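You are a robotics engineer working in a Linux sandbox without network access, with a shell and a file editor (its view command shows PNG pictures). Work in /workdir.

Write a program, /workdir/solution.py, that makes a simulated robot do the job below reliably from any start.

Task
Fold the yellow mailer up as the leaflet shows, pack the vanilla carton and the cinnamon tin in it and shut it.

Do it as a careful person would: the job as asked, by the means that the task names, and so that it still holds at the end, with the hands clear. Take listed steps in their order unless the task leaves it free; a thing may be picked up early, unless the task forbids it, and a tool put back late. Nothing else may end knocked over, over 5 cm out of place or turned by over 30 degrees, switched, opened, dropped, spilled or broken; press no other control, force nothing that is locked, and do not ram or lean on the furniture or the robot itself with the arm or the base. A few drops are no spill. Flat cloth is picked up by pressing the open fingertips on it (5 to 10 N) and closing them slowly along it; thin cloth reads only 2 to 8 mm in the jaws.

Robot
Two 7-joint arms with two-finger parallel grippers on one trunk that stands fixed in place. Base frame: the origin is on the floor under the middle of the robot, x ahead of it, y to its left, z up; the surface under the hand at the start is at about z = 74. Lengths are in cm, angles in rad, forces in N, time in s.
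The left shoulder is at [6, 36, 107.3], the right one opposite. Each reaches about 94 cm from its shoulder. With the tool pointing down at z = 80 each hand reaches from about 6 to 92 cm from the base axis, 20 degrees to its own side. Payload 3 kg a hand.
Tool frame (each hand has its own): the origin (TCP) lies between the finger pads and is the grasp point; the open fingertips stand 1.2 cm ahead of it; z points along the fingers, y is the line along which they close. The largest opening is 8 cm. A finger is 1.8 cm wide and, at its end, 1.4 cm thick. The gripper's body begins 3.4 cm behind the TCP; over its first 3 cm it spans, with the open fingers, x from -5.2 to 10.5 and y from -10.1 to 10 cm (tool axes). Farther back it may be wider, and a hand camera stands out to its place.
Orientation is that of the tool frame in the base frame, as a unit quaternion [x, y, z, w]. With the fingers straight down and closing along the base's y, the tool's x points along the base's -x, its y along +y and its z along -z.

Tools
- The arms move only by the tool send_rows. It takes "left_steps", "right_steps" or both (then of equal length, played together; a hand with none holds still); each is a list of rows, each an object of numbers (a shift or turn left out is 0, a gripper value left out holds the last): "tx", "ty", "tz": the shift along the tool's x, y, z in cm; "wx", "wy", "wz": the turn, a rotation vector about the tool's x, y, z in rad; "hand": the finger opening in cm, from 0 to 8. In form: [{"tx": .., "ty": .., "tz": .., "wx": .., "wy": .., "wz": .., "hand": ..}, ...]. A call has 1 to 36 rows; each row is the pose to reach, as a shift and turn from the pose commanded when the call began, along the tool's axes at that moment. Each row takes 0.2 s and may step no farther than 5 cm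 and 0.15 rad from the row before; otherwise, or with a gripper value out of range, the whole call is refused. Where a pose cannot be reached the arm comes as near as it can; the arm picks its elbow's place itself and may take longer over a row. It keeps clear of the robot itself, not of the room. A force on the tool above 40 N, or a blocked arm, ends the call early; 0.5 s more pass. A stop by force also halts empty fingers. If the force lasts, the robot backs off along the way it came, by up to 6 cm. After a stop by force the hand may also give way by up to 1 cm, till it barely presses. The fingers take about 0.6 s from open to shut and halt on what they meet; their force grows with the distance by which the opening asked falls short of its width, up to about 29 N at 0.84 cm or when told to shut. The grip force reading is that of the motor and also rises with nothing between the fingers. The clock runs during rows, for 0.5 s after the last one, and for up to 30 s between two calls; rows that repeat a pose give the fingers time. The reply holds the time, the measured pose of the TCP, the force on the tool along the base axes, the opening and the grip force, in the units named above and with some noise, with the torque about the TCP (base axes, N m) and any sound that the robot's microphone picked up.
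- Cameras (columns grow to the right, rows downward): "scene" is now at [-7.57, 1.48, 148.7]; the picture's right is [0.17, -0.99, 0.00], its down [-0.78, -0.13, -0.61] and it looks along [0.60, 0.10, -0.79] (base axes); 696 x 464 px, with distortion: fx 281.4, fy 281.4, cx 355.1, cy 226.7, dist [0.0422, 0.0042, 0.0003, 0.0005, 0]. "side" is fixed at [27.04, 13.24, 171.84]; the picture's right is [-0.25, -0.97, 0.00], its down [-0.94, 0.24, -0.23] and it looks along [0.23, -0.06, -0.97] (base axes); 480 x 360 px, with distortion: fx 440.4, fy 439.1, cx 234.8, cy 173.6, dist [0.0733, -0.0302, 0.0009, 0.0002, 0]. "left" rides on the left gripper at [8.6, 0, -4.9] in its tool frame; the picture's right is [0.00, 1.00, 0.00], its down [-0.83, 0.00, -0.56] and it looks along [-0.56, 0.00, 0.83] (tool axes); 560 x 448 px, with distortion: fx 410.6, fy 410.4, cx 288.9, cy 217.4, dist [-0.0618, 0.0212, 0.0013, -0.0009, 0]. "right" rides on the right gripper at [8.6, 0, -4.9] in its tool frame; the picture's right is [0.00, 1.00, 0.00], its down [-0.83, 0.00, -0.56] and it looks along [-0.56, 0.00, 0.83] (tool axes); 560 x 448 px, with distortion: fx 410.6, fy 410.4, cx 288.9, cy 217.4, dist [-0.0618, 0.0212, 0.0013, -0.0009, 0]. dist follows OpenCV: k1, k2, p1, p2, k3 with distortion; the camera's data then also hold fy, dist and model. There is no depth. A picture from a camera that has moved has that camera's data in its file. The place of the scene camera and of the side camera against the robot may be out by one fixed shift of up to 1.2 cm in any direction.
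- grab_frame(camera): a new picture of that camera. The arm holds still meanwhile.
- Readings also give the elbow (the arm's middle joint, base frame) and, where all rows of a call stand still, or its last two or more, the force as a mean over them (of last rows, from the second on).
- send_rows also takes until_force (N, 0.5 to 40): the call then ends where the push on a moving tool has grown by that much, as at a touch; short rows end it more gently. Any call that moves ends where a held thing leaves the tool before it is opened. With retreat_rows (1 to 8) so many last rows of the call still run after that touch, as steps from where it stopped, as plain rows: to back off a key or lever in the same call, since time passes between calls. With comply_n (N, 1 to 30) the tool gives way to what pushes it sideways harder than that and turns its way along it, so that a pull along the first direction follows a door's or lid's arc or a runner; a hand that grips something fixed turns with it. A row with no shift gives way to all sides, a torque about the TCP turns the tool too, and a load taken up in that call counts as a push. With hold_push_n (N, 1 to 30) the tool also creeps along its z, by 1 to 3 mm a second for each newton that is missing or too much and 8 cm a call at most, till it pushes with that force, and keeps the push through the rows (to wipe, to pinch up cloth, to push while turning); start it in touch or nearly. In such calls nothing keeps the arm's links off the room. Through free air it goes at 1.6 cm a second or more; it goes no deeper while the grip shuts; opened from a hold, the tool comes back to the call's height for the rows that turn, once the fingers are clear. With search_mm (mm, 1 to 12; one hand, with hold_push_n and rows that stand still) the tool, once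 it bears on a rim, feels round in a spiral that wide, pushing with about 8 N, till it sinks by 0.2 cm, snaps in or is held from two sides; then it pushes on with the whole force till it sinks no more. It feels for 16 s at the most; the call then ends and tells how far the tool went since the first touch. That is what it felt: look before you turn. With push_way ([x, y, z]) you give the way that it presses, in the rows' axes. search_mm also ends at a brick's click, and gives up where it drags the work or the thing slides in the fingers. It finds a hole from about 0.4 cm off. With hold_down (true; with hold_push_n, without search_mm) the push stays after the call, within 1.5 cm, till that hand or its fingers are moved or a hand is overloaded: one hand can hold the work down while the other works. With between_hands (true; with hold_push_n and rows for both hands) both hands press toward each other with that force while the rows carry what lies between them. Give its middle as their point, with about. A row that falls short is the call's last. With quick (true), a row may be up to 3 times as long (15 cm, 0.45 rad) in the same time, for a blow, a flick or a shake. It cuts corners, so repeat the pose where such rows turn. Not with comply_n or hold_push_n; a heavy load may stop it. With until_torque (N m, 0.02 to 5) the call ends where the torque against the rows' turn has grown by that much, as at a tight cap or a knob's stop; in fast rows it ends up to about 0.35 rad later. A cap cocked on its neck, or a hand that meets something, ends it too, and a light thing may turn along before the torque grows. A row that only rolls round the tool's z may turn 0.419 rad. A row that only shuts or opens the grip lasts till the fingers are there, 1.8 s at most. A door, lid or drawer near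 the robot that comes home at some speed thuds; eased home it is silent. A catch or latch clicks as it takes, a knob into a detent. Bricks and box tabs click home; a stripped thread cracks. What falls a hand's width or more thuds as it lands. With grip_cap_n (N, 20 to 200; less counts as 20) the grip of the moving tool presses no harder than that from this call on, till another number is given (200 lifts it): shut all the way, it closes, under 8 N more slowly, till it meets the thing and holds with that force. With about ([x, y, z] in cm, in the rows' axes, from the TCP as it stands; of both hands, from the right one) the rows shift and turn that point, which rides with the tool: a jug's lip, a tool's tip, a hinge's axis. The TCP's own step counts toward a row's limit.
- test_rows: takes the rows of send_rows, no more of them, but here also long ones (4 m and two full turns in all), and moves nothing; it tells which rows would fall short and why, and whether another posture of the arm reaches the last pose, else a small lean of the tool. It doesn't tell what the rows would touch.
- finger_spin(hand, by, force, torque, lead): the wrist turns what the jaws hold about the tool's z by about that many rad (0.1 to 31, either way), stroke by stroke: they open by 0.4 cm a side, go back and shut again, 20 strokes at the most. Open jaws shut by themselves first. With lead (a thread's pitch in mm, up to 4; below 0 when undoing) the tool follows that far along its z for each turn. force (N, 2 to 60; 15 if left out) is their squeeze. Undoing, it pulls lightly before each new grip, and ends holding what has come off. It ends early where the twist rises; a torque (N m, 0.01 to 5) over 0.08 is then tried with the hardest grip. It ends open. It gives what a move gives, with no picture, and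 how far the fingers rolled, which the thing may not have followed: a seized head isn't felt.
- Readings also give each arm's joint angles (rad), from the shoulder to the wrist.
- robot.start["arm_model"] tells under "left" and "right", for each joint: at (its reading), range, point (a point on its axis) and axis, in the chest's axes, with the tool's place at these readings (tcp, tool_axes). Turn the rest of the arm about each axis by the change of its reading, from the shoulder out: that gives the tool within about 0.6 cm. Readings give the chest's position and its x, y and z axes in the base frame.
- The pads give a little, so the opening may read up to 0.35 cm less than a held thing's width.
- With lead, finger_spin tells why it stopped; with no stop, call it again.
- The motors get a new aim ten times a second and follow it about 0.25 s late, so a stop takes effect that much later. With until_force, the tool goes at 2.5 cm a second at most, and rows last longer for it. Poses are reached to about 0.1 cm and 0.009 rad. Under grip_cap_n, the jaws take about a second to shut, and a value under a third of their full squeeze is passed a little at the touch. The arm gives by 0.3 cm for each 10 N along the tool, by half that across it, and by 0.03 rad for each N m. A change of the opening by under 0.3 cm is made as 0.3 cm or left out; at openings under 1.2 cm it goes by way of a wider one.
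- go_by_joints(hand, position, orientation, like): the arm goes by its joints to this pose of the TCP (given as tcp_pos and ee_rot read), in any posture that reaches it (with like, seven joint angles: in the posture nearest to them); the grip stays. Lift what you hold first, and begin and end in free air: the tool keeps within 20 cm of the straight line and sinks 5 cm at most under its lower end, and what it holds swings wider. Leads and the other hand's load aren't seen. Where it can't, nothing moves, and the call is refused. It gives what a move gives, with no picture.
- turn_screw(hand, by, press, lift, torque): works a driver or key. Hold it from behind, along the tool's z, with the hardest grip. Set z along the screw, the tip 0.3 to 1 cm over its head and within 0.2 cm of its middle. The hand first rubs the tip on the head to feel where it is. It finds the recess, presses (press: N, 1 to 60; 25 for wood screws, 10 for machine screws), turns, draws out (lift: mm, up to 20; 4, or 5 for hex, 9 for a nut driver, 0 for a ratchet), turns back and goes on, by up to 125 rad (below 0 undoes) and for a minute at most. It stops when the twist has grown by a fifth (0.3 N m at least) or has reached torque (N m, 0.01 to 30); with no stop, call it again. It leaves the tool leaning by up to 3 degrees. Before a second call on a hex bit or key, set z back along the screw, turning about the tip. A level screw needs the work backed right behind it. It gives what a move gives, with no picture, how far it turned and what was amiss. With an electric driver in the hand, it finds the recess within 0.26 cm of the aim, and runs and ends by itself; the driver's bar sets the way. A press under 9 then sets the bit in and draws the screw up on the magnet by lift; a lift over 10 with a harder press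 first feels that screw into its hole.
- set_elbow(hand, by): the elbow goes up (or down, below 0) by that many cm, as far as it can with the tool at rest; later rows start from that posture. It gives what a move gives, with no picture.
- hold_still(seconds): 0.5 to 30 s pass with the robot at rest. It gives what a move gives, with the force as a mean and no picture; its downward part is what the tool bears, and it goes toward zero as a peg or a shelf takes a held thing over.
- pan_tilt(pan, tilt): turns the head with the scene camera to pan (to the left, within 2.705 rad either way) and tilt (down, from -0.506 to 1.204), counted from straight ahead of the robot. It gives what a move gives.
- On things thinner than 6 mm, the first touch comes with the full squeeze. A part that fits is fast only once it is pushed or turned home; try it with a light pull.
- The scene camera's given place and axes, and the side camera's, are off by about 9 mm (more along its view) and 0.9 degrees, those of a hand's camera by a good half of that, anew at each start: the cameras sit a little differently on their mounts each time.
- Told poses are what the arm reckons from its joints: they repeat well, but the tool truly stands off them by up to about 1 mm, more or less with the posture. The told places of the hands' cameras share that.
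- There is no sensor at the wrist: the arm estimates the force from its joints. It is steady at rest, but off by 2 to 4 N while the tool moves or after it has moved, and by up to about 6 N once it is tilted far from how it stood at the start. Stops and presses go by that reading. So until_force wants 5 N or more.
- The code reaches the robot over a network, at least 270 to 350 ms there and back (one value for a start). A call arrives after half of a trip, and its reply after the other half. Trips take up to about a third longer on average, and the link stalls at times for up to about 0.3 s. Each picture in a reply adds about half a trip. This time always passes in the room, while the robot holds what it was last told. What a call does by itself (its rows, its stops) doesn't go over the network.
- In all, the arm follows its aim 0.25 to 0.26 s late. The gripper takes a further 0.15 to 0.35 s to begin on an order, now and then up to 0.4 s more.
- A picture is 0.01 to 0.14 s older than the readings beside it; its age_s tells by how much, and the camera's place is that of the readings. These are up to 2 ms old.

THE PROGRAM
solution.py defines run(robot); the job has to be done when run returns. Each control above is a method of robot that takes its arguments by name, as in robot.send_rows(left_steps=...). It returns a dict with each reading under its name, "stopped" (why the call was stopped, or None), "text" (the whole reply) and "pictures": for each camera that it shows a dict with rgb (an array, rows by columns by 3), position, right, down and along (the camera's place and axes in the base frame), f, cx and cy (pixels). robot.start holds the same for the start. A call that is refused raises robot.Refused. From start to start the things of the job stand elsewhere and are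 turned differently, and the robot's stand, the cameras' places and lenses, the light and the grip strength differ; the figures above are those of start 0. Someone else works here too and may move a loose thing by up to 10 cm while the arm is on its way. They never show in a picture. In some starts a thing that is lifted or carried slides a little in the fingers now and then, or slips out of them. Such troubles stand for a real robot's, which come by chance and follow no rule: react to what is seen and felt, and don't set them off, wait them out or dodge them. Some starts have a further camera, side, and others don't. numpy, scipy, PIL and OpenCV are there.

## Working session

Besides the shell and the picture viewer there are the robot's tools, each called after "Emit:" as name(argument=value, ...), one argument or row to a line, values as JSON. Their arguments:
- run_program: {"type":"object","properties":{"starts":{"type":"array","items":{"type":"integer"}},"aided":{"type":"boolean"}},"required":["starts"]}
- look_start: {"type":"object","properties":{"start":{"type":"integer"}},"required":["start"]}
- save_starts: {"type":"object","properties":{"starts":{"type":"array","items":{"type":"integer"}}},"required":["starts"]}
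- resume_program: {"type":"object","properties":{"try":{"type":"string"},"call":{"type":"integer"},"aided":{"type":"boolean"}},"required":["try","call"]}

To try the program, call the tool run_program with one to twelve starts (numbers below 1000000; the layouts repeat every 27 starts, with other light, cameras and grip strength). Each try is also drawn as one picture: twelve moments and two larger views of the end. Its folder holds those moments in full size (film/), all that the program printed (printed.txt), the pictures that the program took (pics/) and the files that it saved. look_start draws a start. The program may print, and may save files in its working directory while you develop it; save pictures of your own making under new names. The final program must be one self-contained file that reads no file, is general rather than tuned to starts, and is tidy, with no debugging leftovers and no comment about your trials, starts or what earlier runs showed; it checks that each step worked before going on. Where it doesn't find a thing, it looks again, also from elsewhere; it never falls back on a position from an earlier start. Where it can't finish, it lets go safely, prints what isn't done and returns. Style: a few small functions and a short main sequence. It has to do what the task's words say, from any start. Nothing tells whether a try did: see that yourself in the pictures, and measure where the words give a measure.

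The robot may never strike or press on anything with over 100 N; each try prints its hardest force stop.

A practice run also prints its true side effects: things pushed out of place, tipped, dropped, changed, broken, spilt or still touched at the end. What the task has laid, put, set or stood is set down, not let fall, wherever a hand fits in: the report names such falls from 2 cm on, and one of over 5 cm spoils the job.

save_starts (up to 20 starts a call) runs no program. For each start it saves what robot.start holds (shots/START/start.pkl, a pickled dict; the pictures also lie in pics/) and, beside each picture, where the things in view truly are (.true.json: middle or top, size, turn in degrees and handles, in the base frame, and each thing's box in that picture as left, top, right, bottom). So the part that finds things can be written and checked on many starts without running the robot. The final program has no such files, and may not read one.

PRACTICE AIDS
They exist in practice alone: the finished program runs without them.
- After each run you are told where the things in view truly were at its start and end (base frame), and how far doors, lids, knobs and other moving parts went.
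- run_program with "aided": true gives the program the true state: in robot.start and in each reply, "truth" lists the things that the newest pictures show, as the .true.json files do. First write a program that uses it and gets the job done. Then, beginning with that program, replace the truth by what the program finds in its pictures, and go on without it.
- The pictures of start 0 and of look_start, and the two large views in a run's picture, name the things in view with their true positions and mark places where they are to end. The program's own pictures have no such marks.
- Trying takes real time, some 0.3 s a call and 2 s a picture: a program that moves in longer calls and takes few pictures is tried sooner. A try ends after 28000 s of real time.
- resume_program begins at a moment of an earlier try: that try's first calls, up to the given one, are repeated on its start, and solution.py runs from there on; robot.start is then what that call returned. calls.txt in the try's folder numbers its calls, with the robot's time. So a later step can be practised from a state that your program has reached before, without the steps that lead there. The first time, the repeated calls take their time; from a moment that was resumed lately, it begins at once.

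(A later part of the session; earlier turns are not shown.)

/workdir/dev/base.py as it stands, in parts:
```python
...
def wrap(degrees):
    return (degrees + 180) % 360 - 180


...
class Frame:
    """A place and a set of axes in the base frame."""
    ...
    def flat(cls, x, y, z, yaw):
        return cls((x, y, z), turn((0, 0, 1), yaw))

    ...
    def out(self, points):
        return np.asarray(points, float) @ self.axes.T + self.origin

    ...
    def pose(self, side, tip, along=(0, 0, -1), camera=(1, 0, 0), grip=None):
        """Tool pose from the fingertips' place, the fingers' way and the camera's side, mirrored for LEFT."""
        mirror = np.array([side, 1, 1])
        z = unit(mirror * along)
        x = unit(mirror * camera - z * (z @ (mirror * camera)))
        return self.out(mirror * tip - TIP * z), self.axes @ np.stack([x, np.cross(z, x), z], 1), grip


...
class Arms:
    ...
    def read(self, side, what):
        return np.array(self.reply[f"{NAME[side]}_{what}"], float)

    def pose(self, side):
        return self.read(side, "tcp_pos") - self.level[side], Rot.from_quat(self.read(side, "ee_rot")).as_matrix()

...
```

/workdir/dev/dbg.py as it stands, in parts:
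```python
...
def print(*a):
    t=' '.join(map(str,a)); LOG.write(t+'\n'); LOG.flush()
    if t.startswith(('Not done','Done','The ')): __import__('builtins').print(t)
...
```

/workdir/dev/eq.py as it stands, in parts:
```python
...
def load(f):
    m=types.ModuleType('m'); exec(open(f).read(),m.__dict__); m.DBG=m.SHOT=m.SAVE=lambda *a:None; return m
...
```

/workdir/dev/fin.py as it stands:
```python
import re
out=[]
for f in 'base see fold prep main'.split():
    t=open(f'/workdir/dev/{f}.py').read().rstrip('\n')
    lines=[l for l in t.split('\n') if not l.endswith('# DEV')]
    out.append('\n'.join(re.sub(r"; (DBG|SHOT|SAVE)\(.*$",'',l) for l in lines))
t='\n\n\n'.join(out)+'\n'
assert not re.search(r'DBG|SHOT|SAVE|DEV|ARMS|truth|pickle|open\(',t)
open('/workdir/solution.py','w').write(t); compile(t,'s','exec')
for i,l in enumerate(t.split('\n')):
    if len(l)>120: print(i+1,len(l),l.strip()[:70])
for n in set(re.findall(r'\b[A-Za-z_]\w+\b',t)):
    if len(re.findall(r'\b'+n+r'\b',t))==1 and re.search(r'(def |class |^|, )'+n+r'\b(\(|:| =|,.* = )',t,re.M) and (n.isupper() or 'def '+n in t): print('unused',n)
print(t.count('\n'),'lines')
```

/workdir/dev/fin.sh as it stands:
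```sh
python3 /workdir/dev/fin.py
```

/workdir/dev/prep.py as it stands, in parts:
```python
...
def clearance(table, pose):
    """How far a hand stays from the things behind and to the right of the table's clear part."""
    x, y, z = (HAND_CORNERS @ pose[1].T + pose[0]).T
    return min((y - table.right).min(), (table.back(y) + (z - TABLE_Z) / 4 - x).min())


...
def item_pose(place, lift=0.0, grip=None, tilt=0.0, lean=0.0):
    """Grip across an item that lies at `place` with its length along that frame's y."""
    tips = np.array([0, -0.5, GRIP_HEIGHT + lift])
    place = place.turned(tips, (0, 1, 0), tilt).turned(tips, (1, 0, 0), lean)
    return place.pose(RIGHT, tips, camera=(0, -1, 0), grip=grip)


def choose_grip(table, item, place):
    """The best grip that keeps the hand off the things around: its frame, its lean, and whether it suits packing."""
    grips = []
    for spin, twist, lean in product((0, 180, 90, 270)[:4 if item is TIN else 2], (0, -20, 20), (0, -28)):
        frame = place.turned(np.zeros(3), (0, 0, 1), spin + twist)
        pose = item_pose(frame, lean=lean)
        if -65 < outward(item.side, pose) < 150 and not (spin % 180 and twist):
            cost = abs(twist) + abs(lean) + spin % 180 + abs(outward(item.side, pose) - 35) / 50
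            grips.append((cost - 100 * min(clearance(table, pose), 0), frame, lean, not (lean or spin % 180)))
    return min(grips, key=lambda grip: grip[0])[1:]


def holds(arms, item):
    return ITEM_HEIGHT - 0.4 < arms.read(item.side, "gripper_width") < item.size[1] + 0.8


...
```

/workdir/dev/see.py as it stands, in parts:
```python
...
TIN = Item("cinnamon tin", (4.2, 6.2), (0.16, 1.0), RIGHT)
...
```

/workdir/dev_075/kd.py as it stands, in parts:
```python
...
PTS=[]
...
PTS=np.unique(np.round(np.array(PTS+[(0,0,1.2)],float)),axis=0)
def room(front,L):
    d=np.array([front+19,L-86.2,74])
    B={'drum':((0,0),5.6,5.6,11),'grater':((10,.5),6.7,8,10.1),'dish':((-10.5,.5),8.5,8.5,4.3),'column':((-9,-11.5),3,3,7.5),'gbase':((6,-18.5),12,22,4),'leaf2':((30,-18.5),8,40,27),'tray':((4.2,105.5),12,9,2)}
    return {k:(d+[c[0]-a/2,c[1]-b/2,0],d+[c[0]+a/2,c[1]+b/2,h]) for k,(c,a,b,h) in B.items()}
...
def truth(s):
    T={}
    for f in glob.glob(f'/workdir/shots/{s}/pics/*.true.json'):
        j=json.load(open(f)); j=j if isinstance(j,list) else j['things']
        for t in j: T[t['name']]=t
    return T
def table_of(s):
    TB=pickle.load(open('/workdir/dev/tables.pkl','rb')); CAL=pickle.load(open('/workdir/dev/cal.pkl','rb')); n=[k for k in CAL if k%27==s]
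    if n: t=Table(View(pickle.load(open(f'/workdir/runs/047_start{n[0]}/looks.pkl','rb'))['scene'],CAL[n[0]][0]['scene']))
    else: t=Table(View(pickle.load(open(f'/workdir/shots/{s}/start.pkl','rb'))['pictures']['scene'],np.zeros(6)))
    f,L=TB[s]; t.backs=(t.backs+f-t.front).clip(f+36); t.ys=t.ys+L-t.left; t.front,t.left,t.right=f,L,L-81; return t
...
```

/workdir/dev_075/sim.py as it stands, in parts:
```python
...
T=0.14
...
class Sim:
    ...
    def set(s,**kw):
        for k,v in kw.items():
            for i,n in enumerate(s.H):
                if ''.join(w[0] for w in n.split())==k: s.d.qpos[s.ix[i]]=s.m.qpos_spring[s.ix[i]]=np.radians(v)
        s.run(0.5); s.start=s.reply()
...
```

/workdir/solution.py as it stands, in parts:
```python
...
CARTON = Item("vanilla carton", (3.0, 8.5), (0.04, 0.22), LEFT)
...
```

```bash
cd /workdir; cat > dev/k9.py <<'E'
exec(open('/workdir/dev/kd.py').read())
def d(R,pose):
    P=PTS@pose[1].T+pose[0]; o=9
    for k,(lo,hi) in R.items():
        e=np.maximum(lo-P,P-hi); e=(np.linalg.norm(e.clip(0),axis=1)+e.max(1).clip(None,0)); o=min(o,e.min())
    return round(float(o),1)
for st in range(27):
    table=table_of(st); T=truth(st); R=room(table.front,table.left); t=T['cinnamon tin']; r0=table.right
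    place=Frame.flat(*t['centre'][:2],74,t['yaw']+90); out=[]
    for e in (-.8,-.4,0,.4,.8,1.2,1.6):
        table.right=r0+e; f,lean,plain=choose_grip(table,TIN,place)
        out.append('%d/%d:%s'%(wrap(f.yaw-place.yaw),lean,d(R,item_pose(f,lean=lean))))
    if len(set(out))>1 or not plain: print(st,t['centre'][:2],r0,out)
E
python3 dev/k9.py; python3 - <<'E'
import pickle,glob,sys
exec(open('/workdir/dev/kd.py').read())
TB=pickle.load(open('/workdir/dev/tables.pkl','rb'))
import __main__
o=[]
for f in sorted(glob.glob('/workdir/runs/*/table.pkl')):
    try:
        t=pickle.load(open(f,'rb')); s=int(f.split('start')[1].split('/')[0])%27
        l=t['left'] if isinstance(t,dict) else t.left
        o.append(round(l-TB[s][1],1))
    except Exception as e: print(f,e); break
print(o)
E
grep -h "pick cinn" runs/*/log.txt | sort | uniq -c | sort -k7,7n | tail -20
```

```text
0 [51.8, -21.0] -29.299999999999997 ['-160/-28:-0.3', '-160/-28:-0.3', '-90/-28:2.8', '-90/-28:2.8', '-90/-28:2.8', '-90/-28:2.8', '-90/-28:2.8']
4 [44.8, -48.4] -54.3 ['-160/-28:2.1', '-160/-28:2.1', '-160/-28:2.1', '-160/-28:2.1', '-160/-28:2.1', '-160/-28:2.1', '-160/-28:2.1']
5 [63.1, -29.1] -34.3 ['0/-28:1.1', '0/-28:1.1', '0/-28:1.1', '0/-28:1.1', '0/-28:1.1', '0/-28:1.1', '0/-28:1.1']
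6 [40.4, -31.4] -39.3 ['0/0:4.3', '0/0:4.3', '0/0:4.3', '0/0:4.3', '0/0:4.3', '0/0:4.3', '-180/-28:6.6']
7 [74.8, -32.4] -39.3 ['-20/0:2.5', '0/0:-0.8', '0/0:-0.8', '0/0:-0.8', '0/0:-0.8', '0/0:-0.8', '0/0:-0.8']
8 [45.6, -46.7] -54.3 ['-160/0:4.2', '-160/0:4.2', '-160/0:4.2', '0/-28:6.4', '0/-28:6.4', '0/-28:6.4', '20/-28:5.9']
10 [54.5, -24.8] -34.3 ['0/0:2.5', '0/0:2.5', '0/0:2.5', '0/-28:5.1', '0/-28:5.1', '0/-28:5.1', '0/-28:5.1']
13 [68.2, -32.4] -44.3 ['0/0:1.1', '0/0:1.1', '0/0:1.1', '0/0:1.1', '0/-28:6.2', '0/-28:6.2', '0/-28:6.2']
19 [57.1, -39.6] -44.3 ['180/-28:0.4', '180/-28:0.4', '180/-28:0.4', '180/-28:0.4', '180/-28:0.4', '180/-28:0.4', '180/-28:0.4']
23 [39.6, -36.6] -44.3 ['0/-28:2.2', '0/-28:2.2', '0/-28:2.2', '0/-28:2.2', '20/-28:4.7', '20/-28:4.7', '20/-28:4.7']
[np.float64(-0.7), np.float64(-0.2), np.float64(-0.7), np.float64(-0.2), np.float64(-0.5), np.float64(-0.2), np.float64(0.3), np.float64(-0.2), np.float64(-0.2), np.float64(-0.5), np.float64(0.1), np.float64(-0.5), np.float64(0.0), np.float64(-0.2), np.float64(-0.2), np.float64(-0.2), np.float64(-0.2), np.float64(-0.2), np.float64(-0.2), np.float64(-0.5), np.float64(-0.2), np.float64(0.1), np.float64(0.1), np.float64(-0.2), np.float64(-0.2), np.float64(0.1), np.float64(-0.5), np.float64(-0.2), np.float64(-0.2), np.float64(-0.5), np.float64(0.1), np.float64(-0.5), np.float64(-0.2), np.float64(0.0), np.float64(-0.2), np.float64(-0.5), np.float64(-0.2), np.float64(0.1), np.float64(-0.5), np.float64(-0.5), np.float64(-0.5), np.float64(0.1), np.float64(-0.5)]
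      2    pick cinnamon tin 20.0 0 4.15
      3    pick cinnamon tin -90.0 0 4.15
      6    pick cinnamon tin -90.0 0.0 4.15
      1    pick cinnamon tin -48.0 -28 4.16
      1    pick cinnamon tin -70.0 -28 4.16
      1    pick cinnamon tin -74.0 0 4.16
      1    pick cinnamon tin -86.0 0 4.16
      1    pick cinnamon tin -90.0 0.0 4.16
      1    pick cinnamon tin 32.0 -28 4.16
      2    pick cinnamon tin -2.0 0 4.16
      1    pick cinnamon tin -148.0 0 4.17
      1    pick cinnamon tin -28.0 -28 4.17
      1    pick cinnamon tin -34.0 -28 4.17
      1    pick cinnamon tin -36.0 -28 4.17
      1    pick cinnamon tin -70.0 -28 4.17
      2    pick cinnamon tin -70.0 -28 4.18
      1    pick cinnamon tin -26.0 -28 4.2
      1    pick cinnamon tin 2.0 -28 6.15
      1    pick cinnamon tin -0.0 -28 6.17
      1    pick cinnamon tin -90.0 0.0 7.99
```

```bash
cd /workdir; cp solution.py dev/final_v2.py; grep -n "100 \* min(clearance" dev/*.py; python3 - <<'E'
import re
p='/workdir/dev/prep.py'; s=open(p).read()
s=s.replace("cost - 100 * min(clearance(table, pose), 0)","cost + 100 * max(0.7 - clearance(table, pose), 0)")
open(p,'w').write(s)
E
cat > dev/k10.py <<'E'
exec(open('/workdir/dev/kd.py').read())
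new=choose_grip
src=open('/workdir/dev/final_v2.py').read(); i=src.index('def choose_grip'); exec(src[i:src.index('def holds')].replace('choose_grip','old'))
for st in range(27):
    table=table_of(st); T=truth(st); r0=table.right
    for item in (TIN,CARTON):
        t=T[item.name]; place=Frame.flat(*t['centre'][:2],74,t['yaw']+90); out=[]
        for fn in (old,new):
            o=[]
            for e in (-.7,-.2,.3):
                table.right=r0+e; f,lean,plain=fn(table,item,place); o.append('%d/%d'%(round(wrap(f.yaw-place.yaw)),lean))
            out.append(o)
        if out[0]!=out[1]: print(st,item.name,t['centre'][:2],out)
E
python3 dev/k10.py
```

```text
dev/final_v1.py:922:            grips.append((cost - 100 * min(clearance(table, pose), 0), frame, lean, not (lean or spin % 180)))
dev/final_v2.py:928:            grips.append((cost - 100 * min(clearance(table, pose), 0), frame, lean, not (lean or spin % 180)))
dev/good_051.py:758:            grips.append((100 * min(clearance(table, pose), 0) - awkward - abs(outward(item.side, pose) - 35) / 50, frame, lean, awkward))
dev/good_075.py:872:            grips.append((cost - 100 * min(clearance(table, pose), 0), frame, lean, not (lean or spin % 180)))
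dev/prep.py:147:            grips.append((cost - 100 * min(clearance(table, pose), 0), frame, lean, not (lean or spin % 180)))
0 cinnamon tin [51.8, -21.0] [['-160/-28', '-90/-28', '-90/-28'], ['-90/-28', '-90/-28', '-90/-28']]
8 cinnamon tin [45.6, -46.7] [['-160/0', '-160/0', '0/-28'], ['-160/0', '0/-28', '0/-28']]
10 cinnamon tin [54.5, -24.8] [['0/0', '0/0', '0/0'], ['0/0', '0/-28', '0/-28']]
13 cinnamon tin [68.2, -32.4] [['0/0', '0/0', '0/0'], ['0/0', '0/0', '0/-28']]
23 cinnamon tin [39.6, -36.6] [['0/-28', '0/-28', '0/-28'], ['0/-28', '0/-28', '20/-28']]
24 vanilla carton [72.5, 10.5] [['-180/0', '-180/0', '-180/0'], ['-160/0', '-160/0', '-160/0']]
```

```bash
cd /workdir; sed -i 's/max(0.7 - clearance(table, pose), 0)/max(0.5 - clearance(table, pose), 0)/' dev/prep.py; python3 dev/k10.py; grep -h "pick van" runs/*/log.txt | sort | uniq -c | head -40
```

```text
0 cinnamon tin [51.8, -21.0] [['-160/-28', '-90/-28', '-90/-28'], ['-90/-28', '-90/-28', '-90/-28']]
8 cinnamon tin [45.6, -46.7] [['-160/0', '-160/0', '0/-28'], ['-160/0', '0/-28', '0/-28']]
10 cinnamon tin [54.5, -24.8] [['0/0', '0/0', '0/0'], ['0/0', '0/0', '0/-28']]
13 cinnamon tin [68.2, -32.4] [['0/0', '0/0', '0/0'], ['0/0', '0/0', '0/-28']]
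23 cinnamon tin [39.6, -36.6] [['0/-28', '0/-28', '0/-28'], ['0/-28', '0/-28', '20/-28']]
      1    pick vanilla carton -142.0 0 2.88
      3    pick vanilla carton -146.0 0 2.9
      1    pick vanilla carton -166.0 0 0.0
      1    pick vanilla carton -166.0 0 2.89
      1    pick vanilla carton -166.0 0 2.9
      1    pick vanilla carton -174.0 0 2.92
      1    pick vanilla carton -178.0 0 0.0
      2    pick vanilla carton -44.0 0 2.89
      1    pick vanilla carton -46.0 0 2.89
      1    pick vanilla carton -48.0 0 2.91
      1    pick vanilla carton -56.0 0 2.88
      1    pick vanilla carton -56.0 0 2.89
      1    pick vanilla carton -56.0 0 2.9
      1    pick vanilla carton -56.0 0 2.91
      2    pick vanilla carton -68.0 0 2.88
      1    pick vanilla carton -68.0 0 2.89
      1    pick vanilla carton -68.0 0 2.91
      1    pick vanilla carton -72.0 0 2.9
      2    pick vanilla carton -80.0 0 2.89
      1    pick vanilla carton -82.0 0 2.91
      1    pick vanilla carton -86.0 0 2.9
      1    pick vanilla carton -86.0 0.0 2.89
      1    pick vanilla carton -88.0 0.0 2.88
      1    pick vanilla carton -88.0 0.0 2.93
     12    pick vanilla carton -90.0 0.0 2.88
      3    pick vanilla carton -90.0 0.0 2.89
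     11    pick vanilla carton -90.0 0.0 2.9
      5    pick vanilla carton -90.0 0.0 2.91
      1    pick vanilla carton -90.0 0.0 2.92
      1    pick vanilla carton -92.0 0.0 2.87
      1    pick vanilla carton -92.0 0.0 2.88
      6    pick vanilla carton -92.0 0.0 2.89
      6    pick vanilla carton -92.0 0.0 2.9
      1    pick vanilla carton -92.0 0.0 2.91
      1    pick vanilla carton -92.0 0.0 2.92
      1    pick vanilla carton -94.0 0 2.87
      1    pick vanilla carton -96.0 0 0.0
      1    pick vanilla carton -98.0 0 2.91
      1    pick vanilla carton 152.0 0 0.0
      1    pick vanilla carton 152.0 0 2.9
```

```bash
cd /workdir; sh dev/fin.sh; diff dev/final_v2.py solution.py; python3 -m py_compile solution.py && cp solution.py dev/final_v3.py
```

```text
unused run
1277 lines
928c928
<             grips.append((cost - 100 * min(clearance(table, pose), 0), frame, lean, not (lean or spin % 180)))
---
>             grips.append((cost + 100 * max(0.5 - clearance(table, pose), 0), frame, lean, not (lean or spin % 180)))
```

Emit:
run_program(
  starts=[8100,8102,8106,8107,8108,8110,8113,8119,8120,8123,8124,8126],
)

```text
start 8100: the program ran to its end; ended at 773 s after 314 calls; force stops 0; side effects: none; picture: runs/083_start8100/film.png
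truly, at the start (base frame, cm): yellow mailer middle [48.8, 6.6, 74.1], turned -48.0 degrees; vanilla carton middle [51.8, 36.4, 74.8], turned 83.0 degrees; yellow mailer inside top [49.1, 6.9, 74.3], turned -48.0 degrees; cinnamon tin middle [51.8, -21.0, 74.8], turned 1.0 degrees; yellow mailer right inner wall middle [61.0, -7.0, 74.1], turned to 0.0 degrees (shut 90.0, open 0.0); yellow mailer right wall top middle [58.9, -4.6, 74.1], turned to 0.0 degrees (shut 90.0, open 0.0); grater housing middle [57.5, -34.0, 79.0], turned -90.0 degrees; yellow mailer right front ear middle [49.9, -6.9, 74.1], turned to -0.0 degrees (shut 90.0, open 0.0); yellow mailer right outer wall middle [56.7, -2.1, 74.1], turned to -0.0 degrees (shut 90.0, open 0.0); shredding drum middle [47.5, -34.5, 79.5], turned -90.0 degrees; yellow mailer right back ear middle [62.1, 4.1, 74.1], turned to 0.0 degrees (shut 90.0, open 0.0); yellow mailer left lid wing middle [54.5, 25.1, 74.1], turned to 0.0 degrees (shut 90.0, open 0.0); heat dial middle [60.5, 58.5, 74.8], turned -90.0 degrees; yellow mailer front wall middle [42.6, 1.1, 74.1], turned to 0.0 degrees (shut 90.0, open 0.0); yellow mailer tuck flap middle [66.9, 23.0, 74.1], turned to -0.0 degrees (shut 90.0, open 0.0); hinge pin middle [50.7, 61.5, 74.8], turned -90.0 degrees
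truly, at the end (base frame, cm): yellow mailer middle [46.6, 9.2, 74.1], turned -84.0 degrees; vanilla carton middle [47.0, 12.4, 75.1], turned -175.0 degrees; yellow mailer inside top [47.0, 9.2, 74.3], turned -84.0 degrees; cinnamon tin middle [47.0, 6.1, 75.1], turned -174.0 degrees; grater housing middle [57.5, -34.0, 79.0], turned -90.0 degrees; shredding drum middle [47.5, -34.5, 79.5], turned -90.0 degrees; leaflet middle [77.4, -53.0, 87.3], turned -90.0 degrees; grater base middle [53.5, -53.0, 76.0], turned -90.0 degrees; heat dial middle [60.5, 58.5, 74.8], turned -90.0 degrees; grater column middle [38.5, -46.0, 77.7], turned -90.0 degrees; yellow mailer left wall top middle [45.8, 17.6, 80.0], turned to 91.7 degrees (shut 90.0, open 0.0); yellow mailer left back ear middle [48.8, 17.9, 76.9], turned to 89.5 degrees (shut 90.0, open 0.0); yellow dish middle [37.0, -34.0, 76.1], turned -90.0 degrees; yellow mailer left outer wall middle [45.8, 18.0, 77.1], turned to 89.5 degrees (shut 90.0, open 0.0); hinge pin middle [50.7, 61.5, 74.8], turned -90.0 degrees; yellow mailer left inner wall middle [45.8, 17.3, 77.1], turned to 87.6 degrees (shut 90.0, open 0.0)
truly, parts that move: yellow mailer right inner wall turns from 90 (shut) to 0 (open) degrees: 0 at the start, 0 to 109.5 on the way, 85.6 at the end; yellow mailer right wall top turns from 90 (shut) to 0 (open) degrees: 0 at the start, 0 to 99.1 on the way, 93.7 at the end; yellow mailer right front ear turns from 90 (shut) to 0 (open) degrees: -0 at the start, -0 to 164.1 on the way, 89.5 at the end; yellow mailer right outer wall turns from 90 (shut) to 0 (open) degrees: -0 at the start, -2.8 to 90.4 on the way, 89.6 at the end; yellow mailer right back ear turns from 90 (shut) to 0 (open) degrees: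 0 at the start, 0 to 152 on the way, 89.5 at the end; yellow mailer left lid wing turns from 90 (shut) to 0 (open) degrees: 0 at the start, 0 to 172 on the way, 94.6 at the end; yellow mailer front wall turns from 90 (shut) to 0 (open) degrees: 0 at the start, -12.6 to 91.3 on the way, 89.3 at the end; yellow mailer tuck flap turns from 90 (shut) to 0 (open) degrees: -0 at the start, -0 to 115.4 on the way, 88.1 at the end
Done: the mailer is folded, packed and shut.

start 8102: the program ran to its end; ended at 141 s after 66 calls; force stops 2, the hardest at 42 N; side effects: none; picture: runs/083_start8102/film.png
truly, at the start (base frame, cm): yellow mailer middle [53.1, -8.4, 74.1], turned 108.0 degrees; vanilla carton middle [62.0, 23.1, 74.8], turned -94.0 degrees; yellow mailer inside top [52.7, -8.5, 74.3], turned 108.0 degrees; cinnamon tin middle [53.4, -35.5, 74.8], turned 124.0 degrees; shredding drum middle [52.5, -54.5, 79.5], turned -90.0 degrees; yellow mailer right inner wall middle [47.3, 9.0, 74.1], turned to 0.0 degrees (shut 90.0, open 0.0); grater housing middle [62.5, -54.0, 79.0], turned -90.0 degrees; yellow mailer right front ear middle [57.5, 4.5, 74.1], turned to -0.0 degrees (shut 90.0, open 0.0); yellow mailer right wall top middle [48.3, 5.9, 74.1], turned to 0.0 degrees (shut 90.0, open 0.0); yellow mailer right outer wall middle [49.4, 2.8, 74.1], turned to -0.0 degrees (shut 90.0, open 0.0); heat dial middle [65.5, 38.5, 74.8], turned -90.0 degrees; hinge pin middle [55.7, 41.5, 74.8], turned -90.0 degrees; yellow mailer left inner wall middle [58.9, -25.8, 74.1], turned to 0.0 degrees (shut 90.0, open 0.0); yellow mailer left wall top middle [57.9, -22.7, 74.1], turned to 0.0 degrees (shut 90.0, open 0.0); yellow dish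 middle [42.0, -54.0, 76.1], turned -90.0 degrees; yellow mailer right back ear middle [41.9, -0.7, 74.1], turned to 0.0 degrees (shut 90.0, open 0.0)
truly, at the end (base frame, cm): yellow mailer middle [46.6, 5.6, 74.2], turned 139.0 degrees; vanilla carton middle [66.6, 24.9, 74.8], turned -2.0 degrees; yellow mailer inside top [46.3, 5.3, 74.3], turned 139.0 degrees; cinnamon tin middle [53.4, -35.5, 74.8], turned 124.0 degrees; yellow mailer right front ear middle [43.9, 19.0, 74.2], turned to 0.1 degrees (shut 90.0, open 0.0); yellow mailer left inner wall middle [60.3, -6.5, 74.2], turned to 0.0 degrees (shut 90.0, open 0.0); yellow mailer right outer wall middle [37.7, 13.4, 74.2], turned to -0.0 degrees (shut 90.0, open 0.0); yellow mailer left wall top middle [57.9, -4.3, 74.2], turned to 0.0 degrees (shut 90.0, open 0.0); yellow mailer left back ear middle [49.3, -7.7, 74.2], turned to 0.2 degrees (shut 90.0, open 0.0); yellow mailer right wall top middle [35.3, 15.6, 74.1], turned to 0.0 degrees (shut 90.0, open 0.0); yellow mailer left outer wall middle [55.4, -2.2, 74.2], turned to -0.0 degrees (shut 90.0, open 0.0); yellow mailer right inner wall middle [32.9, 17.7, 74.2], turned to 0.0 degrees (shut 90.0, open 0.0); yellow mailer front wall middle [52.1, 11.9, 74.2], turned to 0.1 degrees (shut 90.0, open 0.0); yellow mailer left lid wing middle [43.0, -13.3, 74.2], turned to 0.1 degrees (shut 90.0, open 0.0); yellow mailer right back ear middle [33.0, 6.6, 74.2], turned to 0.0 degrees (shut 90.0, open 0.0); yellow mailer left front ear middle [60.2, 4.6, 74.2], turned to 0.0 degrees (shut 90.0, open 0.0)
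truly, parts that move: yellow mailer right inner wall turns from 90 (shut) to 0 (open) degrees: 0 at the start, 0 to 0 on the way, 0 at the end; yellow mailer right front ear turns from 90 (shut) to 0 (open) degrees: -0 at the start, -0.1 to 0.1 on the way, 0.1 at the end; yellow mailer right wall top turns from 90 (shut) to 0 (open) degrees: 0 at the start, 0 to 0 on the way, 0 at the end; yellow mailer right outer wall turns from 90 (shut) to 0 (open) degrees: -0 at the start, -0 to -0 on the way, -0 at the end; yellow mailer left inner wall turns from 90 (shut) to 0 (open) degrees: 0 at the start, 0 to 0 on the way, 0 at the end; yellow mailer left wall top turns from 90 (shut) to 0 (open) degrees: 0 at the start, 0 to 0.1 on the way, 0 at the end; yellow mailer right back ear turns from 90 (shut) to 0 (open) degrees: 0 at the start, 0 to 0 on the way, 0 at the end; yellow mailer left outer wall turns from 90 (shut) to 0 (open) degrees: -0 at the start, -0 to 0.1 on the way, -0 at the end
Not done: fold the mailer, pack the vanilla carton, pack the cinnamon tin, shut the mailer (a hand is blocked).

start 8106: the program ran to its end; ended at 843 s after 340 calls; force stops 0; side effects: none; picture: runs/083_start8106/film.png
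truly, at the start (base frame, cm): yellow mailer middle [56.0, -10.7, 74.1], turned 97.0 degrees; vanilla carton middle [51.0, 18.1, 74.8], turned -111.0 degrees; yellow mailer inside top [55.6, -10.8, 74.3], turned 97.0 degrees; cinnamon tin middle [40.4, -31.4, 74.8], turned 118.0 degrees; shredding drum middle [52.5, -44.5, 79.5], turned -90.0 degrees; yellow mailer left back ear middle [49.1, -22.5, 74.1], turned to 0.0 degrees (shut 90.0, open 0.0); yellow mailer right inner wall middle [53.7, 7.4, 74.1], turned to 0.0 degrees (shut 90.0, open 0.0); yellow mailer left wall top middle [57.8, -25.7, 74.1], turned to 0.0 degrees (shut 90.0, open 0.0); yellow mailer left inner wall middle [58.2, -28.9, 74.1], turned to 0.0 degrees (shut 90.0, open 0.0); yellow mailer left outer wall middle [57.4, -22.4, 74.1], turned to -0.0 degrees (shut 90.0, open 0.0); yellow mailer right wall top middle [54.1, 4.2, 74.1], turned to 0.0 degrees (shut 90.0, open 0.0); yellow mailer right outer wall middle [54.5, 1.0, 74.1], turned to -0.0 degrees (shut 90.0, open 0.0); yellow mailer left lid wing middle [40.7, -22.6, 74.1], turned to 0.0 degrees (shut 90.0, open 0.0); grater housing middle [62.5, -44.0, 79.0], turned -90.0 degrees; yellow mailer right back ear middle [46.5, -1.0, 74.1], turned to 0.0 degrees (shut 90.0, open 0.0); yellow mailer left front ear middle [65.4, -20.5, 74.1], turned to -0.0 degrees (shut 90.0, open 0.0)
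truly, at the end (base frame, cm): yellow mailer middle [45.5, -1.0, 74.1], turned -89.0 degrees; vanilla carton middle [46.2, 2.1, 75.1], turned 2.0 degrees; yellow mailer inside top [45.9, -0.9, 74.3], turned -89.0 degrees; cinnamon tin middle [46.0, -4.1, 75.1], turned -178.0 degrees; grater housing middle [62.5, -44.0, 79.0], turned -90.0 degrees; shredding drum middle [52.5, -44.5, 79.5], turned -90.0 degrees; heat dial middle [65.5, 48.5, 74.8], turned -90.0 degrees; hinge pin middle [55.7, 51.5, 74.8], turned -90.0 degrees; yellow dish middle [42.0, -44.0, 76.1], turned -90.0 degrees; grater column middle [43.5, -56.0, 77.7], turned -90.0 degrees; drip tray middle [56.7, 61.0, 75.0], turned -90.0 degrees; overflow ring middle [72.0, 58.5, 74.5], turned -90.0 degrees; grater base middle [58.5, -63.0, 76.0], turned -90.0 degrees; leaflet middle [82.4, -63.0, 87.3], turned -90.0 degrees; cheddar chunk middle [43.5, -65.0, 76.1], turned -90.0 degrees; yellow mailer right wall top middle [45.7, -9.5, 80.0], turned to 93.7 degrees (shut 90.0, open 0.0)
truly, parts that move: yellow mailer left back ear turns from 90 (shut) to 0 (open) degrees: 0 at the start, -0.4 to 156.6 on the way, 89.5 at the end; yellow mailer right inner wall turns from 90 (shut) to 0 (open) degrees: 0 at the start, 0 to 109.3 on the way, 85.6 at the end; yellow mailer left wall top turns from 90 (shut) to 0 (open) degrees: 0 at the start, 0 to 99.4 on the way, 91.9 at the end; yellow mailer left inner wall turns from 90 (shut) to 0 (open) degrees: 0 at the start, 0 to 109 on the way, 87.4 at the end; yellow mailer left outer wall turns from 90 (shut) to 0 (open) degrees: -0 at the start, -2.8 to 90.4 on the way, 89.5 at the end; yellow mailer right wall top turns from 90 (shut) to 0 (open) degrees: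 0 at the start, 0 to 98.2 on the way, 93.7 at the end; yellow mailer right outer wall turns from 90 (shut) to 0 (open) degrees: -0 at the start, -2.6 to 90.4 on the way, 89.6 at the end; yellow mailer left lid wing turns from 90 (shut) to 0 (open) degrees: 0 at the start, 0 to 172 on the way, 101.6 at the end
Done: the mailer is folded, packed and shut.

start 8107: the program ran to its end; ended at 815 s after 342 calls; force stops 0; side effects: none; picture: runs/083_start8107/film.png
truly, at the start (base frame, cm): yellow mailer middle [57.0, 0.5, 74.1], turned -120.0 degrees; vanilla carton middle [76.5, 17.2, 74.8], turned -74.0 degrees; yellow mailer inside top [57.3, 0.3, 74.3], turned -120.0 degrees; cinnamon tin middle [74.8, -32.4, 74.8], turned -144.0 degrees; shredding drum middle [57.5, -44.5, 79.5], turned -90.0 degrees; grater housing middle [67.5, -44.0, 79.0], turned -90.0 degrees; yellow dish middle [47.0, -44.0, 76.1], turned -90.0 degrees; yellow mailer left inner wall middle [66.0, 16.4, 74.1], turned to 0.0 degrees (shut 90.0, open 0.0); yellow mailer left front ear middle [55.2, 14.0, 74.1], turned to -0.0 degrees (shut 90.0, open 0.0); yellow mailer right inner wall middle [47.9, -15.5, 74.1], turned to 0.0 degrees (shut 90.0, open 0.0); yellow mailer left wall top middle [64.4, 13.6, 74.1], turned to 0.0 degrees (shut 90.0, open 0.0); yellow mailer right back ear middle [58.8, -13.0, 74.1], turned to 0.0 degrees (shut 90.0, open 0.0); yellow mailer right lid wing middle [66.5, -16.3, 74.1], turned to 0.0 degrees (shut 90.0, open 0.0); yellow mailer right wall top middle [49.5, -12.7, 74.1], turned to 0.0 degrees (shut 90.0, open 0.0); yellow mailer left outer wall middle [62.8, 10.7, 74.1], turned to -0.0 degrees (shut 90.0, open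 0.0); yellow mailer right outer wall middle [51.1, -9.8, 74.1], turned to -0.0 degrees (shut 90.0, open 0.0)
truly, at the end (base frame, cm): yellow mailer middle [49.7, -0.8, 74.1], turned -88.0 degrees; vanilla carton middle [50.4, 2.3, 75.1], turned 2.0 degrees; yellow mailer inside top [50.1, -0.8, 74.3], turned -88.0 degrees; cinnamon tin middle [50.1, -4.0, 75.1], turned -178.0 degrees; shredding drum middle [57.5, -44.5, 79.5], turned -90.0 degrees; grater housing middle [67.5, -44.0, 79.0], turned -90.0 degrees; hinge pin middle [60.7, 51.5, 74.8], turned -90.0 degrees; yellow dish middle [47.0, -44.0, 76.1], turned -90.0 degrees; heat dial middle [70.5, 48.5, 74.8], turned -90.0 degrees; grater column middle [48.5, -56.0, 77.7], turned -90.0 degrees; drip tray middle [61.7, 61.0, 75.0], turned -90.0 degrees; grater base middle [63.5, -63.0, 76.0], turned -90.0 degrees; overflow ring middle [77.0, 58.5, 74.5], turned -90.0 degrees; cheddar chunk middle [48.5, -65.0, 76.1], turned -90.0 degrees; yellow mailer right wall top middle [50.1, -9.3, 80.0], turned to 93.8 degrees (shut 90.0, open 0.0); yellow mailer right back ear middle [53.0, -9.2, 76.9], turned to 89.5 degrees (shut 90.0, open 0.0)
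truly, parts that move: yellow mailer left inner wall turns from 90 (shut) to 0 (open) degrees: 0 at the start, 0 to 107.6 on the way, 89.6 at the end; yellow mailer left front ear turns from 90 (shut) to 0 (open) degrees: -0 at the start, -1.5 to 165 on the way, 89.5 at the end; yellow mailer right inner wall turns from 90 (shut) to 0 (open) degrees: 0 at the start, 0 to 109.7 on the way, 85.5 at the end; yellow mailer left wall top turns from 90 (shut) to 0 (open) degrees: 0 at the start, 0 to 99.1 on the way, 89.8 at the end; yellow mailer right back ear turns from 90 (shut) to 0 (open) degrees: 0 at the start, 0 to 151.1 on the way, 89.5 at the end; yellow mailer right lid wing turns from 90 (shut) to 0 (open) degrees: 0 at the start, 0 to 172 on the way, 95.4 at the end; yellow mailer right wall top turns from 90 (shut) to 0 (open) degrees: 0 at the start, 0 to 99 on the way, 93.8 at the end; yellow mailer left outer wall turns from 90 (shut) to 0 (open) degrees: -0 at the start, -3.1 to 90.5 on the way, 89.5 at the end
Done: the mailer is folded, packed and shut.

start 8108: the program ran to its end; ended at 733 s after 290 calls; force stops 0; side effects: none; picture: runs/083_start8108/film.png
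truly, at the start (base frame, cm): yellow mailer middle [53.9, -17.3, 74.1], turned -69.0 degrees; vanilla carton middle [64.0, 15.4, 74.8], turned -6.0 degrees; yellow mailer inside top [54.2, -17.2, 74.3], turned -69.0 degrees; cinnamon tin middle [45.6, -46.7, 74.8], turned -76.0 degrees; yellow mailer left lid wing middle [65.8, -2.1, 74.1], turned to 0.0 degrees (shut 90.0, open 0.0); yellow mailer left back ear middle [57.6, -4.2, 74.1], turned to 0.0 degrees (shut 90.0, open 0.0); yellow mailer tuck flap middle [76.6, -8.5, 74.1], turned to -0.0 degrees (shut 90.0, open 0.0); yellow mailer lid middle [69.3, -11.3, 74.1], turned to -0.0 degrees (shut 90.0, open 0.0); yellow mailer right front ear middle [50.1, -30.4, 74.1], turned to -0.0 degrees (shut 90.0, open 0.0); yellow mailer back wall middle [61.7, -14.3, 74.1], turned to -0.0 degrees (shut 90.0, open 0.0); yellow mailer front wall middle [46.1, -20.3, 74.1], turned to 0.0 degrees (shut 90.0, open 0.0); yellow mailer left wall top middle [48.4, -3.3, 74.1], turned to 0.0 degrees (shut 90.0, open 0.0); yellow mailer left outer wall middle [49.6, -6.3, 74.1], turned to -0.0 degrees (shut 90.0, open 0.0); yellow mailer left inner wall middle [47.2, -0.2, 74.1], turned to 0.0 degrees (shut 90.0, open 0.0); leaflet middle [94.4, -9.6, 87.3], turned -96.0 degrees; yellow mailer right outer wall middle [58.1, -28.3, 74.1], turned to -0.0 degrees (shut 90.0, open 0.0)
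truly, at the end (base frame, cm): yellow mailer middle [49.8, -1.9, 74.1], turned -89.0 degrees; vanilla carton middle [50.5, 1.0, 75.1], turned 1.0 degrees; yellow mailer inside top [50.2, -1.9, 74.3], turned -89.0 degrees; cinnamon tin middle [50.1, -5.3, 75.1], turned -179.0 degrees; hinge pin middle [60.7, 36.5, 74.8], turned -90.0 degrees; drip tray middle [61.7, 46.0, 75.0], turned -90.0 degrees; heat dial middle [70.5, 33.5, 74.8], turned -90.0 degrees; shredding drum middle [57.5, -59.5, 79.5], turned -90.0 degrees; grater housing middle [67.5, -59.0, 79.0], turned -90.0 degrees; overflow ring middle [77.0, 43.5, 74.5], turned -90.0 degrees; yellow dish middle [47.0, -59.0, 76.1], turned -90.0 degrees; yellow mailer right wall top middle [49.9, -10.4, 80.0], turned to 93.7 degrees (shut 90.0, open 0.0); yellow mailer right back ear middle [52.8, -10.4, 76.9], turned to 89.5 degrees (shut 90.0, open 0.0); yellow mailer right outer wall middle [49.9, -10.8, 77.1], turned to 89.5 degrees (shut 90.0, open 0.0); yellow mailer right inner wall middle [49.8, -10.1, 77.1], turned to 85.6 degrees (shut 90.0, open 0.0); yellow mailer right lid wing middle [49.9, -9.4, 77.7], turned to 95.0 degrees (shut 90.0, open 0.0)
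truly, parts that move: yellow mailer left lid wing turns from 90 (shut) to 0 (open) degrees: 0 at the start, 0 to 172 on the way, 101.7 at the end; yellow mailer left back ear turns from 90 (shut) to 0 (open) degrees: 0 at the start, -0.1 to 157.2 on the way, 89.5 at the end; yellow mailer tuck flap turns from 90 (shut) to 0 (open) degrees: -0 at the start, -0 to 111.6 on the way, 88.2 at the end; yellow mailer lid turns from 90 (shut) to 0 (open) degrees: -0 at the start, -0.9 to 91.4 on the way, 91.4 at the end; yellow mailer right front ear turns from 90 (shut) to 0 (open) degrees: -0 at the start, -0 to 166.4 on the way, 89.5 at the end; yellow mailer back wall turns from 90 (shut) to 0 (open) degrees: -0 at the start, -0 to 138.2 on the way, 91.1 at the end; yellow mailer front wall turns from 90 (shut) to 0 (open) degrees: 0 at the start, -12 to 91.3 on the way, 89.2 at the end; yellow mailer left wall top turns from 90 (shut) to 0 (open) degrees: 0 at the start, 0 to 99.4 on the way, 91.8 at the end
Done: the mailer is folded, packed and shut.

start 8110: the program ran to its end; ended at 752 s after 325 calls; force stops 0; side effects: none; picture: runs/083_start8110/film.png
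truly, at the start (base frame, cm): yellow mailer middle [62.3, 0.5, 74.1], turned -136.0 degrees; vanilla carton middle [56.1, 32.0, 74.8], turned -135.0 degrees; yellow mailer inside top [62.5, 0.2, 74.3], turned -136.0 degrees; cinnamon tin middle [54.5, -24.8, 74.8], turned -134.0 degrees; yellow mailer left front ear middle [64.3, 14.0, 74.1], turned to -0.0 degrees (shut 90.0, open 0.0); hinge pin middle [65.7, 56.5, 74.8], turned -90.0 degrees; shredding drum middle [62.5, -39.5, 79.5], turned -90.0 degrees; yellow mailer right lid wing middle [66.8, -18.3, 74.1], turned to 0.0 degrees (shut 90.0, open 0.0); heat dial middle [75.5, 53.5, 74.8], turned -90.0 degrees; grater housing middle [72.5, -39.0, 79.0], turned -90.0 degrees; yellow mailer right back ear middle [60.2, -13.0, 74.1], turned to 0.0 degrees (shut 90.0, open 0.0); yellow mailer left inner wall middle [75.3, 13.3, 74.1], turned to 0.0 degrees (shut 90.0, open 0.0); yellow mailer lid middle [73.8, -11.3, 74.1], turned to -0.0 degrees (shut 90.0, open 0.0); yellow mailer left wall top middle [73.0, 11.1, 74.1], turned to 0.0 degrees (shut 90.0, open 0.0); yellow mailer tuck flap middle [79.3, -16.9, 74.1], turned to -0.0 degrees (shut 90.0, open 0.0); yellow mailer left outer wall middle [70.7, 8.8, 74.1], turned to -0.0 degrees (shut 90.0, open 0.0)
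truly, at the end (base frame, cm): yellow mailer middle [54.6, 4.6, 74.1], turned -84.0 degrees; vanilla carton middle [54.4, 7.4, 75.1], turned -174.0 degrees; yellow mailer inside top [55.0, 4.6, 74.3], turned -84.0 degrees; cinnamon tin middle [55.4, 1.2, 75.1], turned -175.0 degrees; shredding drum middle [62.5, -39.5, 79.5], turned -90.0 degrees; grater housing middle [72.5, -39.0, 79.0], turned -90.0 degrees; yellow dish middle [52.0, -39.0, 76.1], turned -90.0 degrees; grater column middle [53.5, -51.0, 77.7], turned -90.0 degrees; hinge pin middle [65.7, 56.5, 74.8], turned -90.0 degrees; cheddar chunk middle [53.5, -60.0, 76.1], turned -90.0 degrees; grater base middle [68.5, -58.0, 76.0], turned -90.0 degrees; heat dial middle [75.5, 53.5, 74.8], turned -90.0 degrees; yellow mailer left wall top middle [53.8, 13.1, 80.0], turned to 92.4 degrees (shut 90.0, open 0.0); yellow mailer left back ear middle [56.7, 13.3, 76.9], turned to 89.5 degrees (shut 90.0, open 0.0); yellow mailer left outer wall middle [53.7, 13.4, 77.1], turned to 89.5 degrees (shut 90.0, open 0.0); yellow mailer left inner wall middle [53.8, 12.7, 77.1], turned to 86.9 degrees (shut 90.0, open 0.0)
truly, parts that move: yellow mailer left front ear turns from 90 (shut) to 0 (open) degrees: -0 at the start, -1.5 to 165.1 on the way, 89.5 at the end; yellow mailer right lid wing turns from 90 (shut) to 0 (open) degrees: 0 at the start, -2.5 to 172 on the way, 94.9 at the end; yellow mailer right back ear turns from 90 (shut) to 0 (open) degrees: 0 at the start, 0 to 151.8 on the way, 89.5 at the end; yellow mailer left inner wall turns from 90 (shut) to 0 (open) degrees: 0 at the start, 0 to 102.3 on the way, 86.9 at the end; yellow mailer lid turns from 90 (shut) to 0 (open) degrees: -0 at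 the start, -1.4 to 91.4 on the way, 91.4 at the end; yellow mailer left wall top turns from 90 (shut) to 0 (open) degrees: 0 at the start, 0 to 99.4 on the way, 92.4 at the end; yellow mailer tuck flap turns from 90 (shut) to 0 (open) degrees: -0 at the start, -0 to 116.7 on the way, 88.1 at the end; yellow mailer left outer wall turns from 90 (shut) to 0 (open) degrees: -0 at the start, -2.8 to 90.5 on the way, 89.5 at the end
Done: the mailer is folded, packed and shut.

start 8113: the program ran to its end; ended at 777 s after 321 calls; force stops 0; side effects: none; picture: runs/083_start8113/film.png
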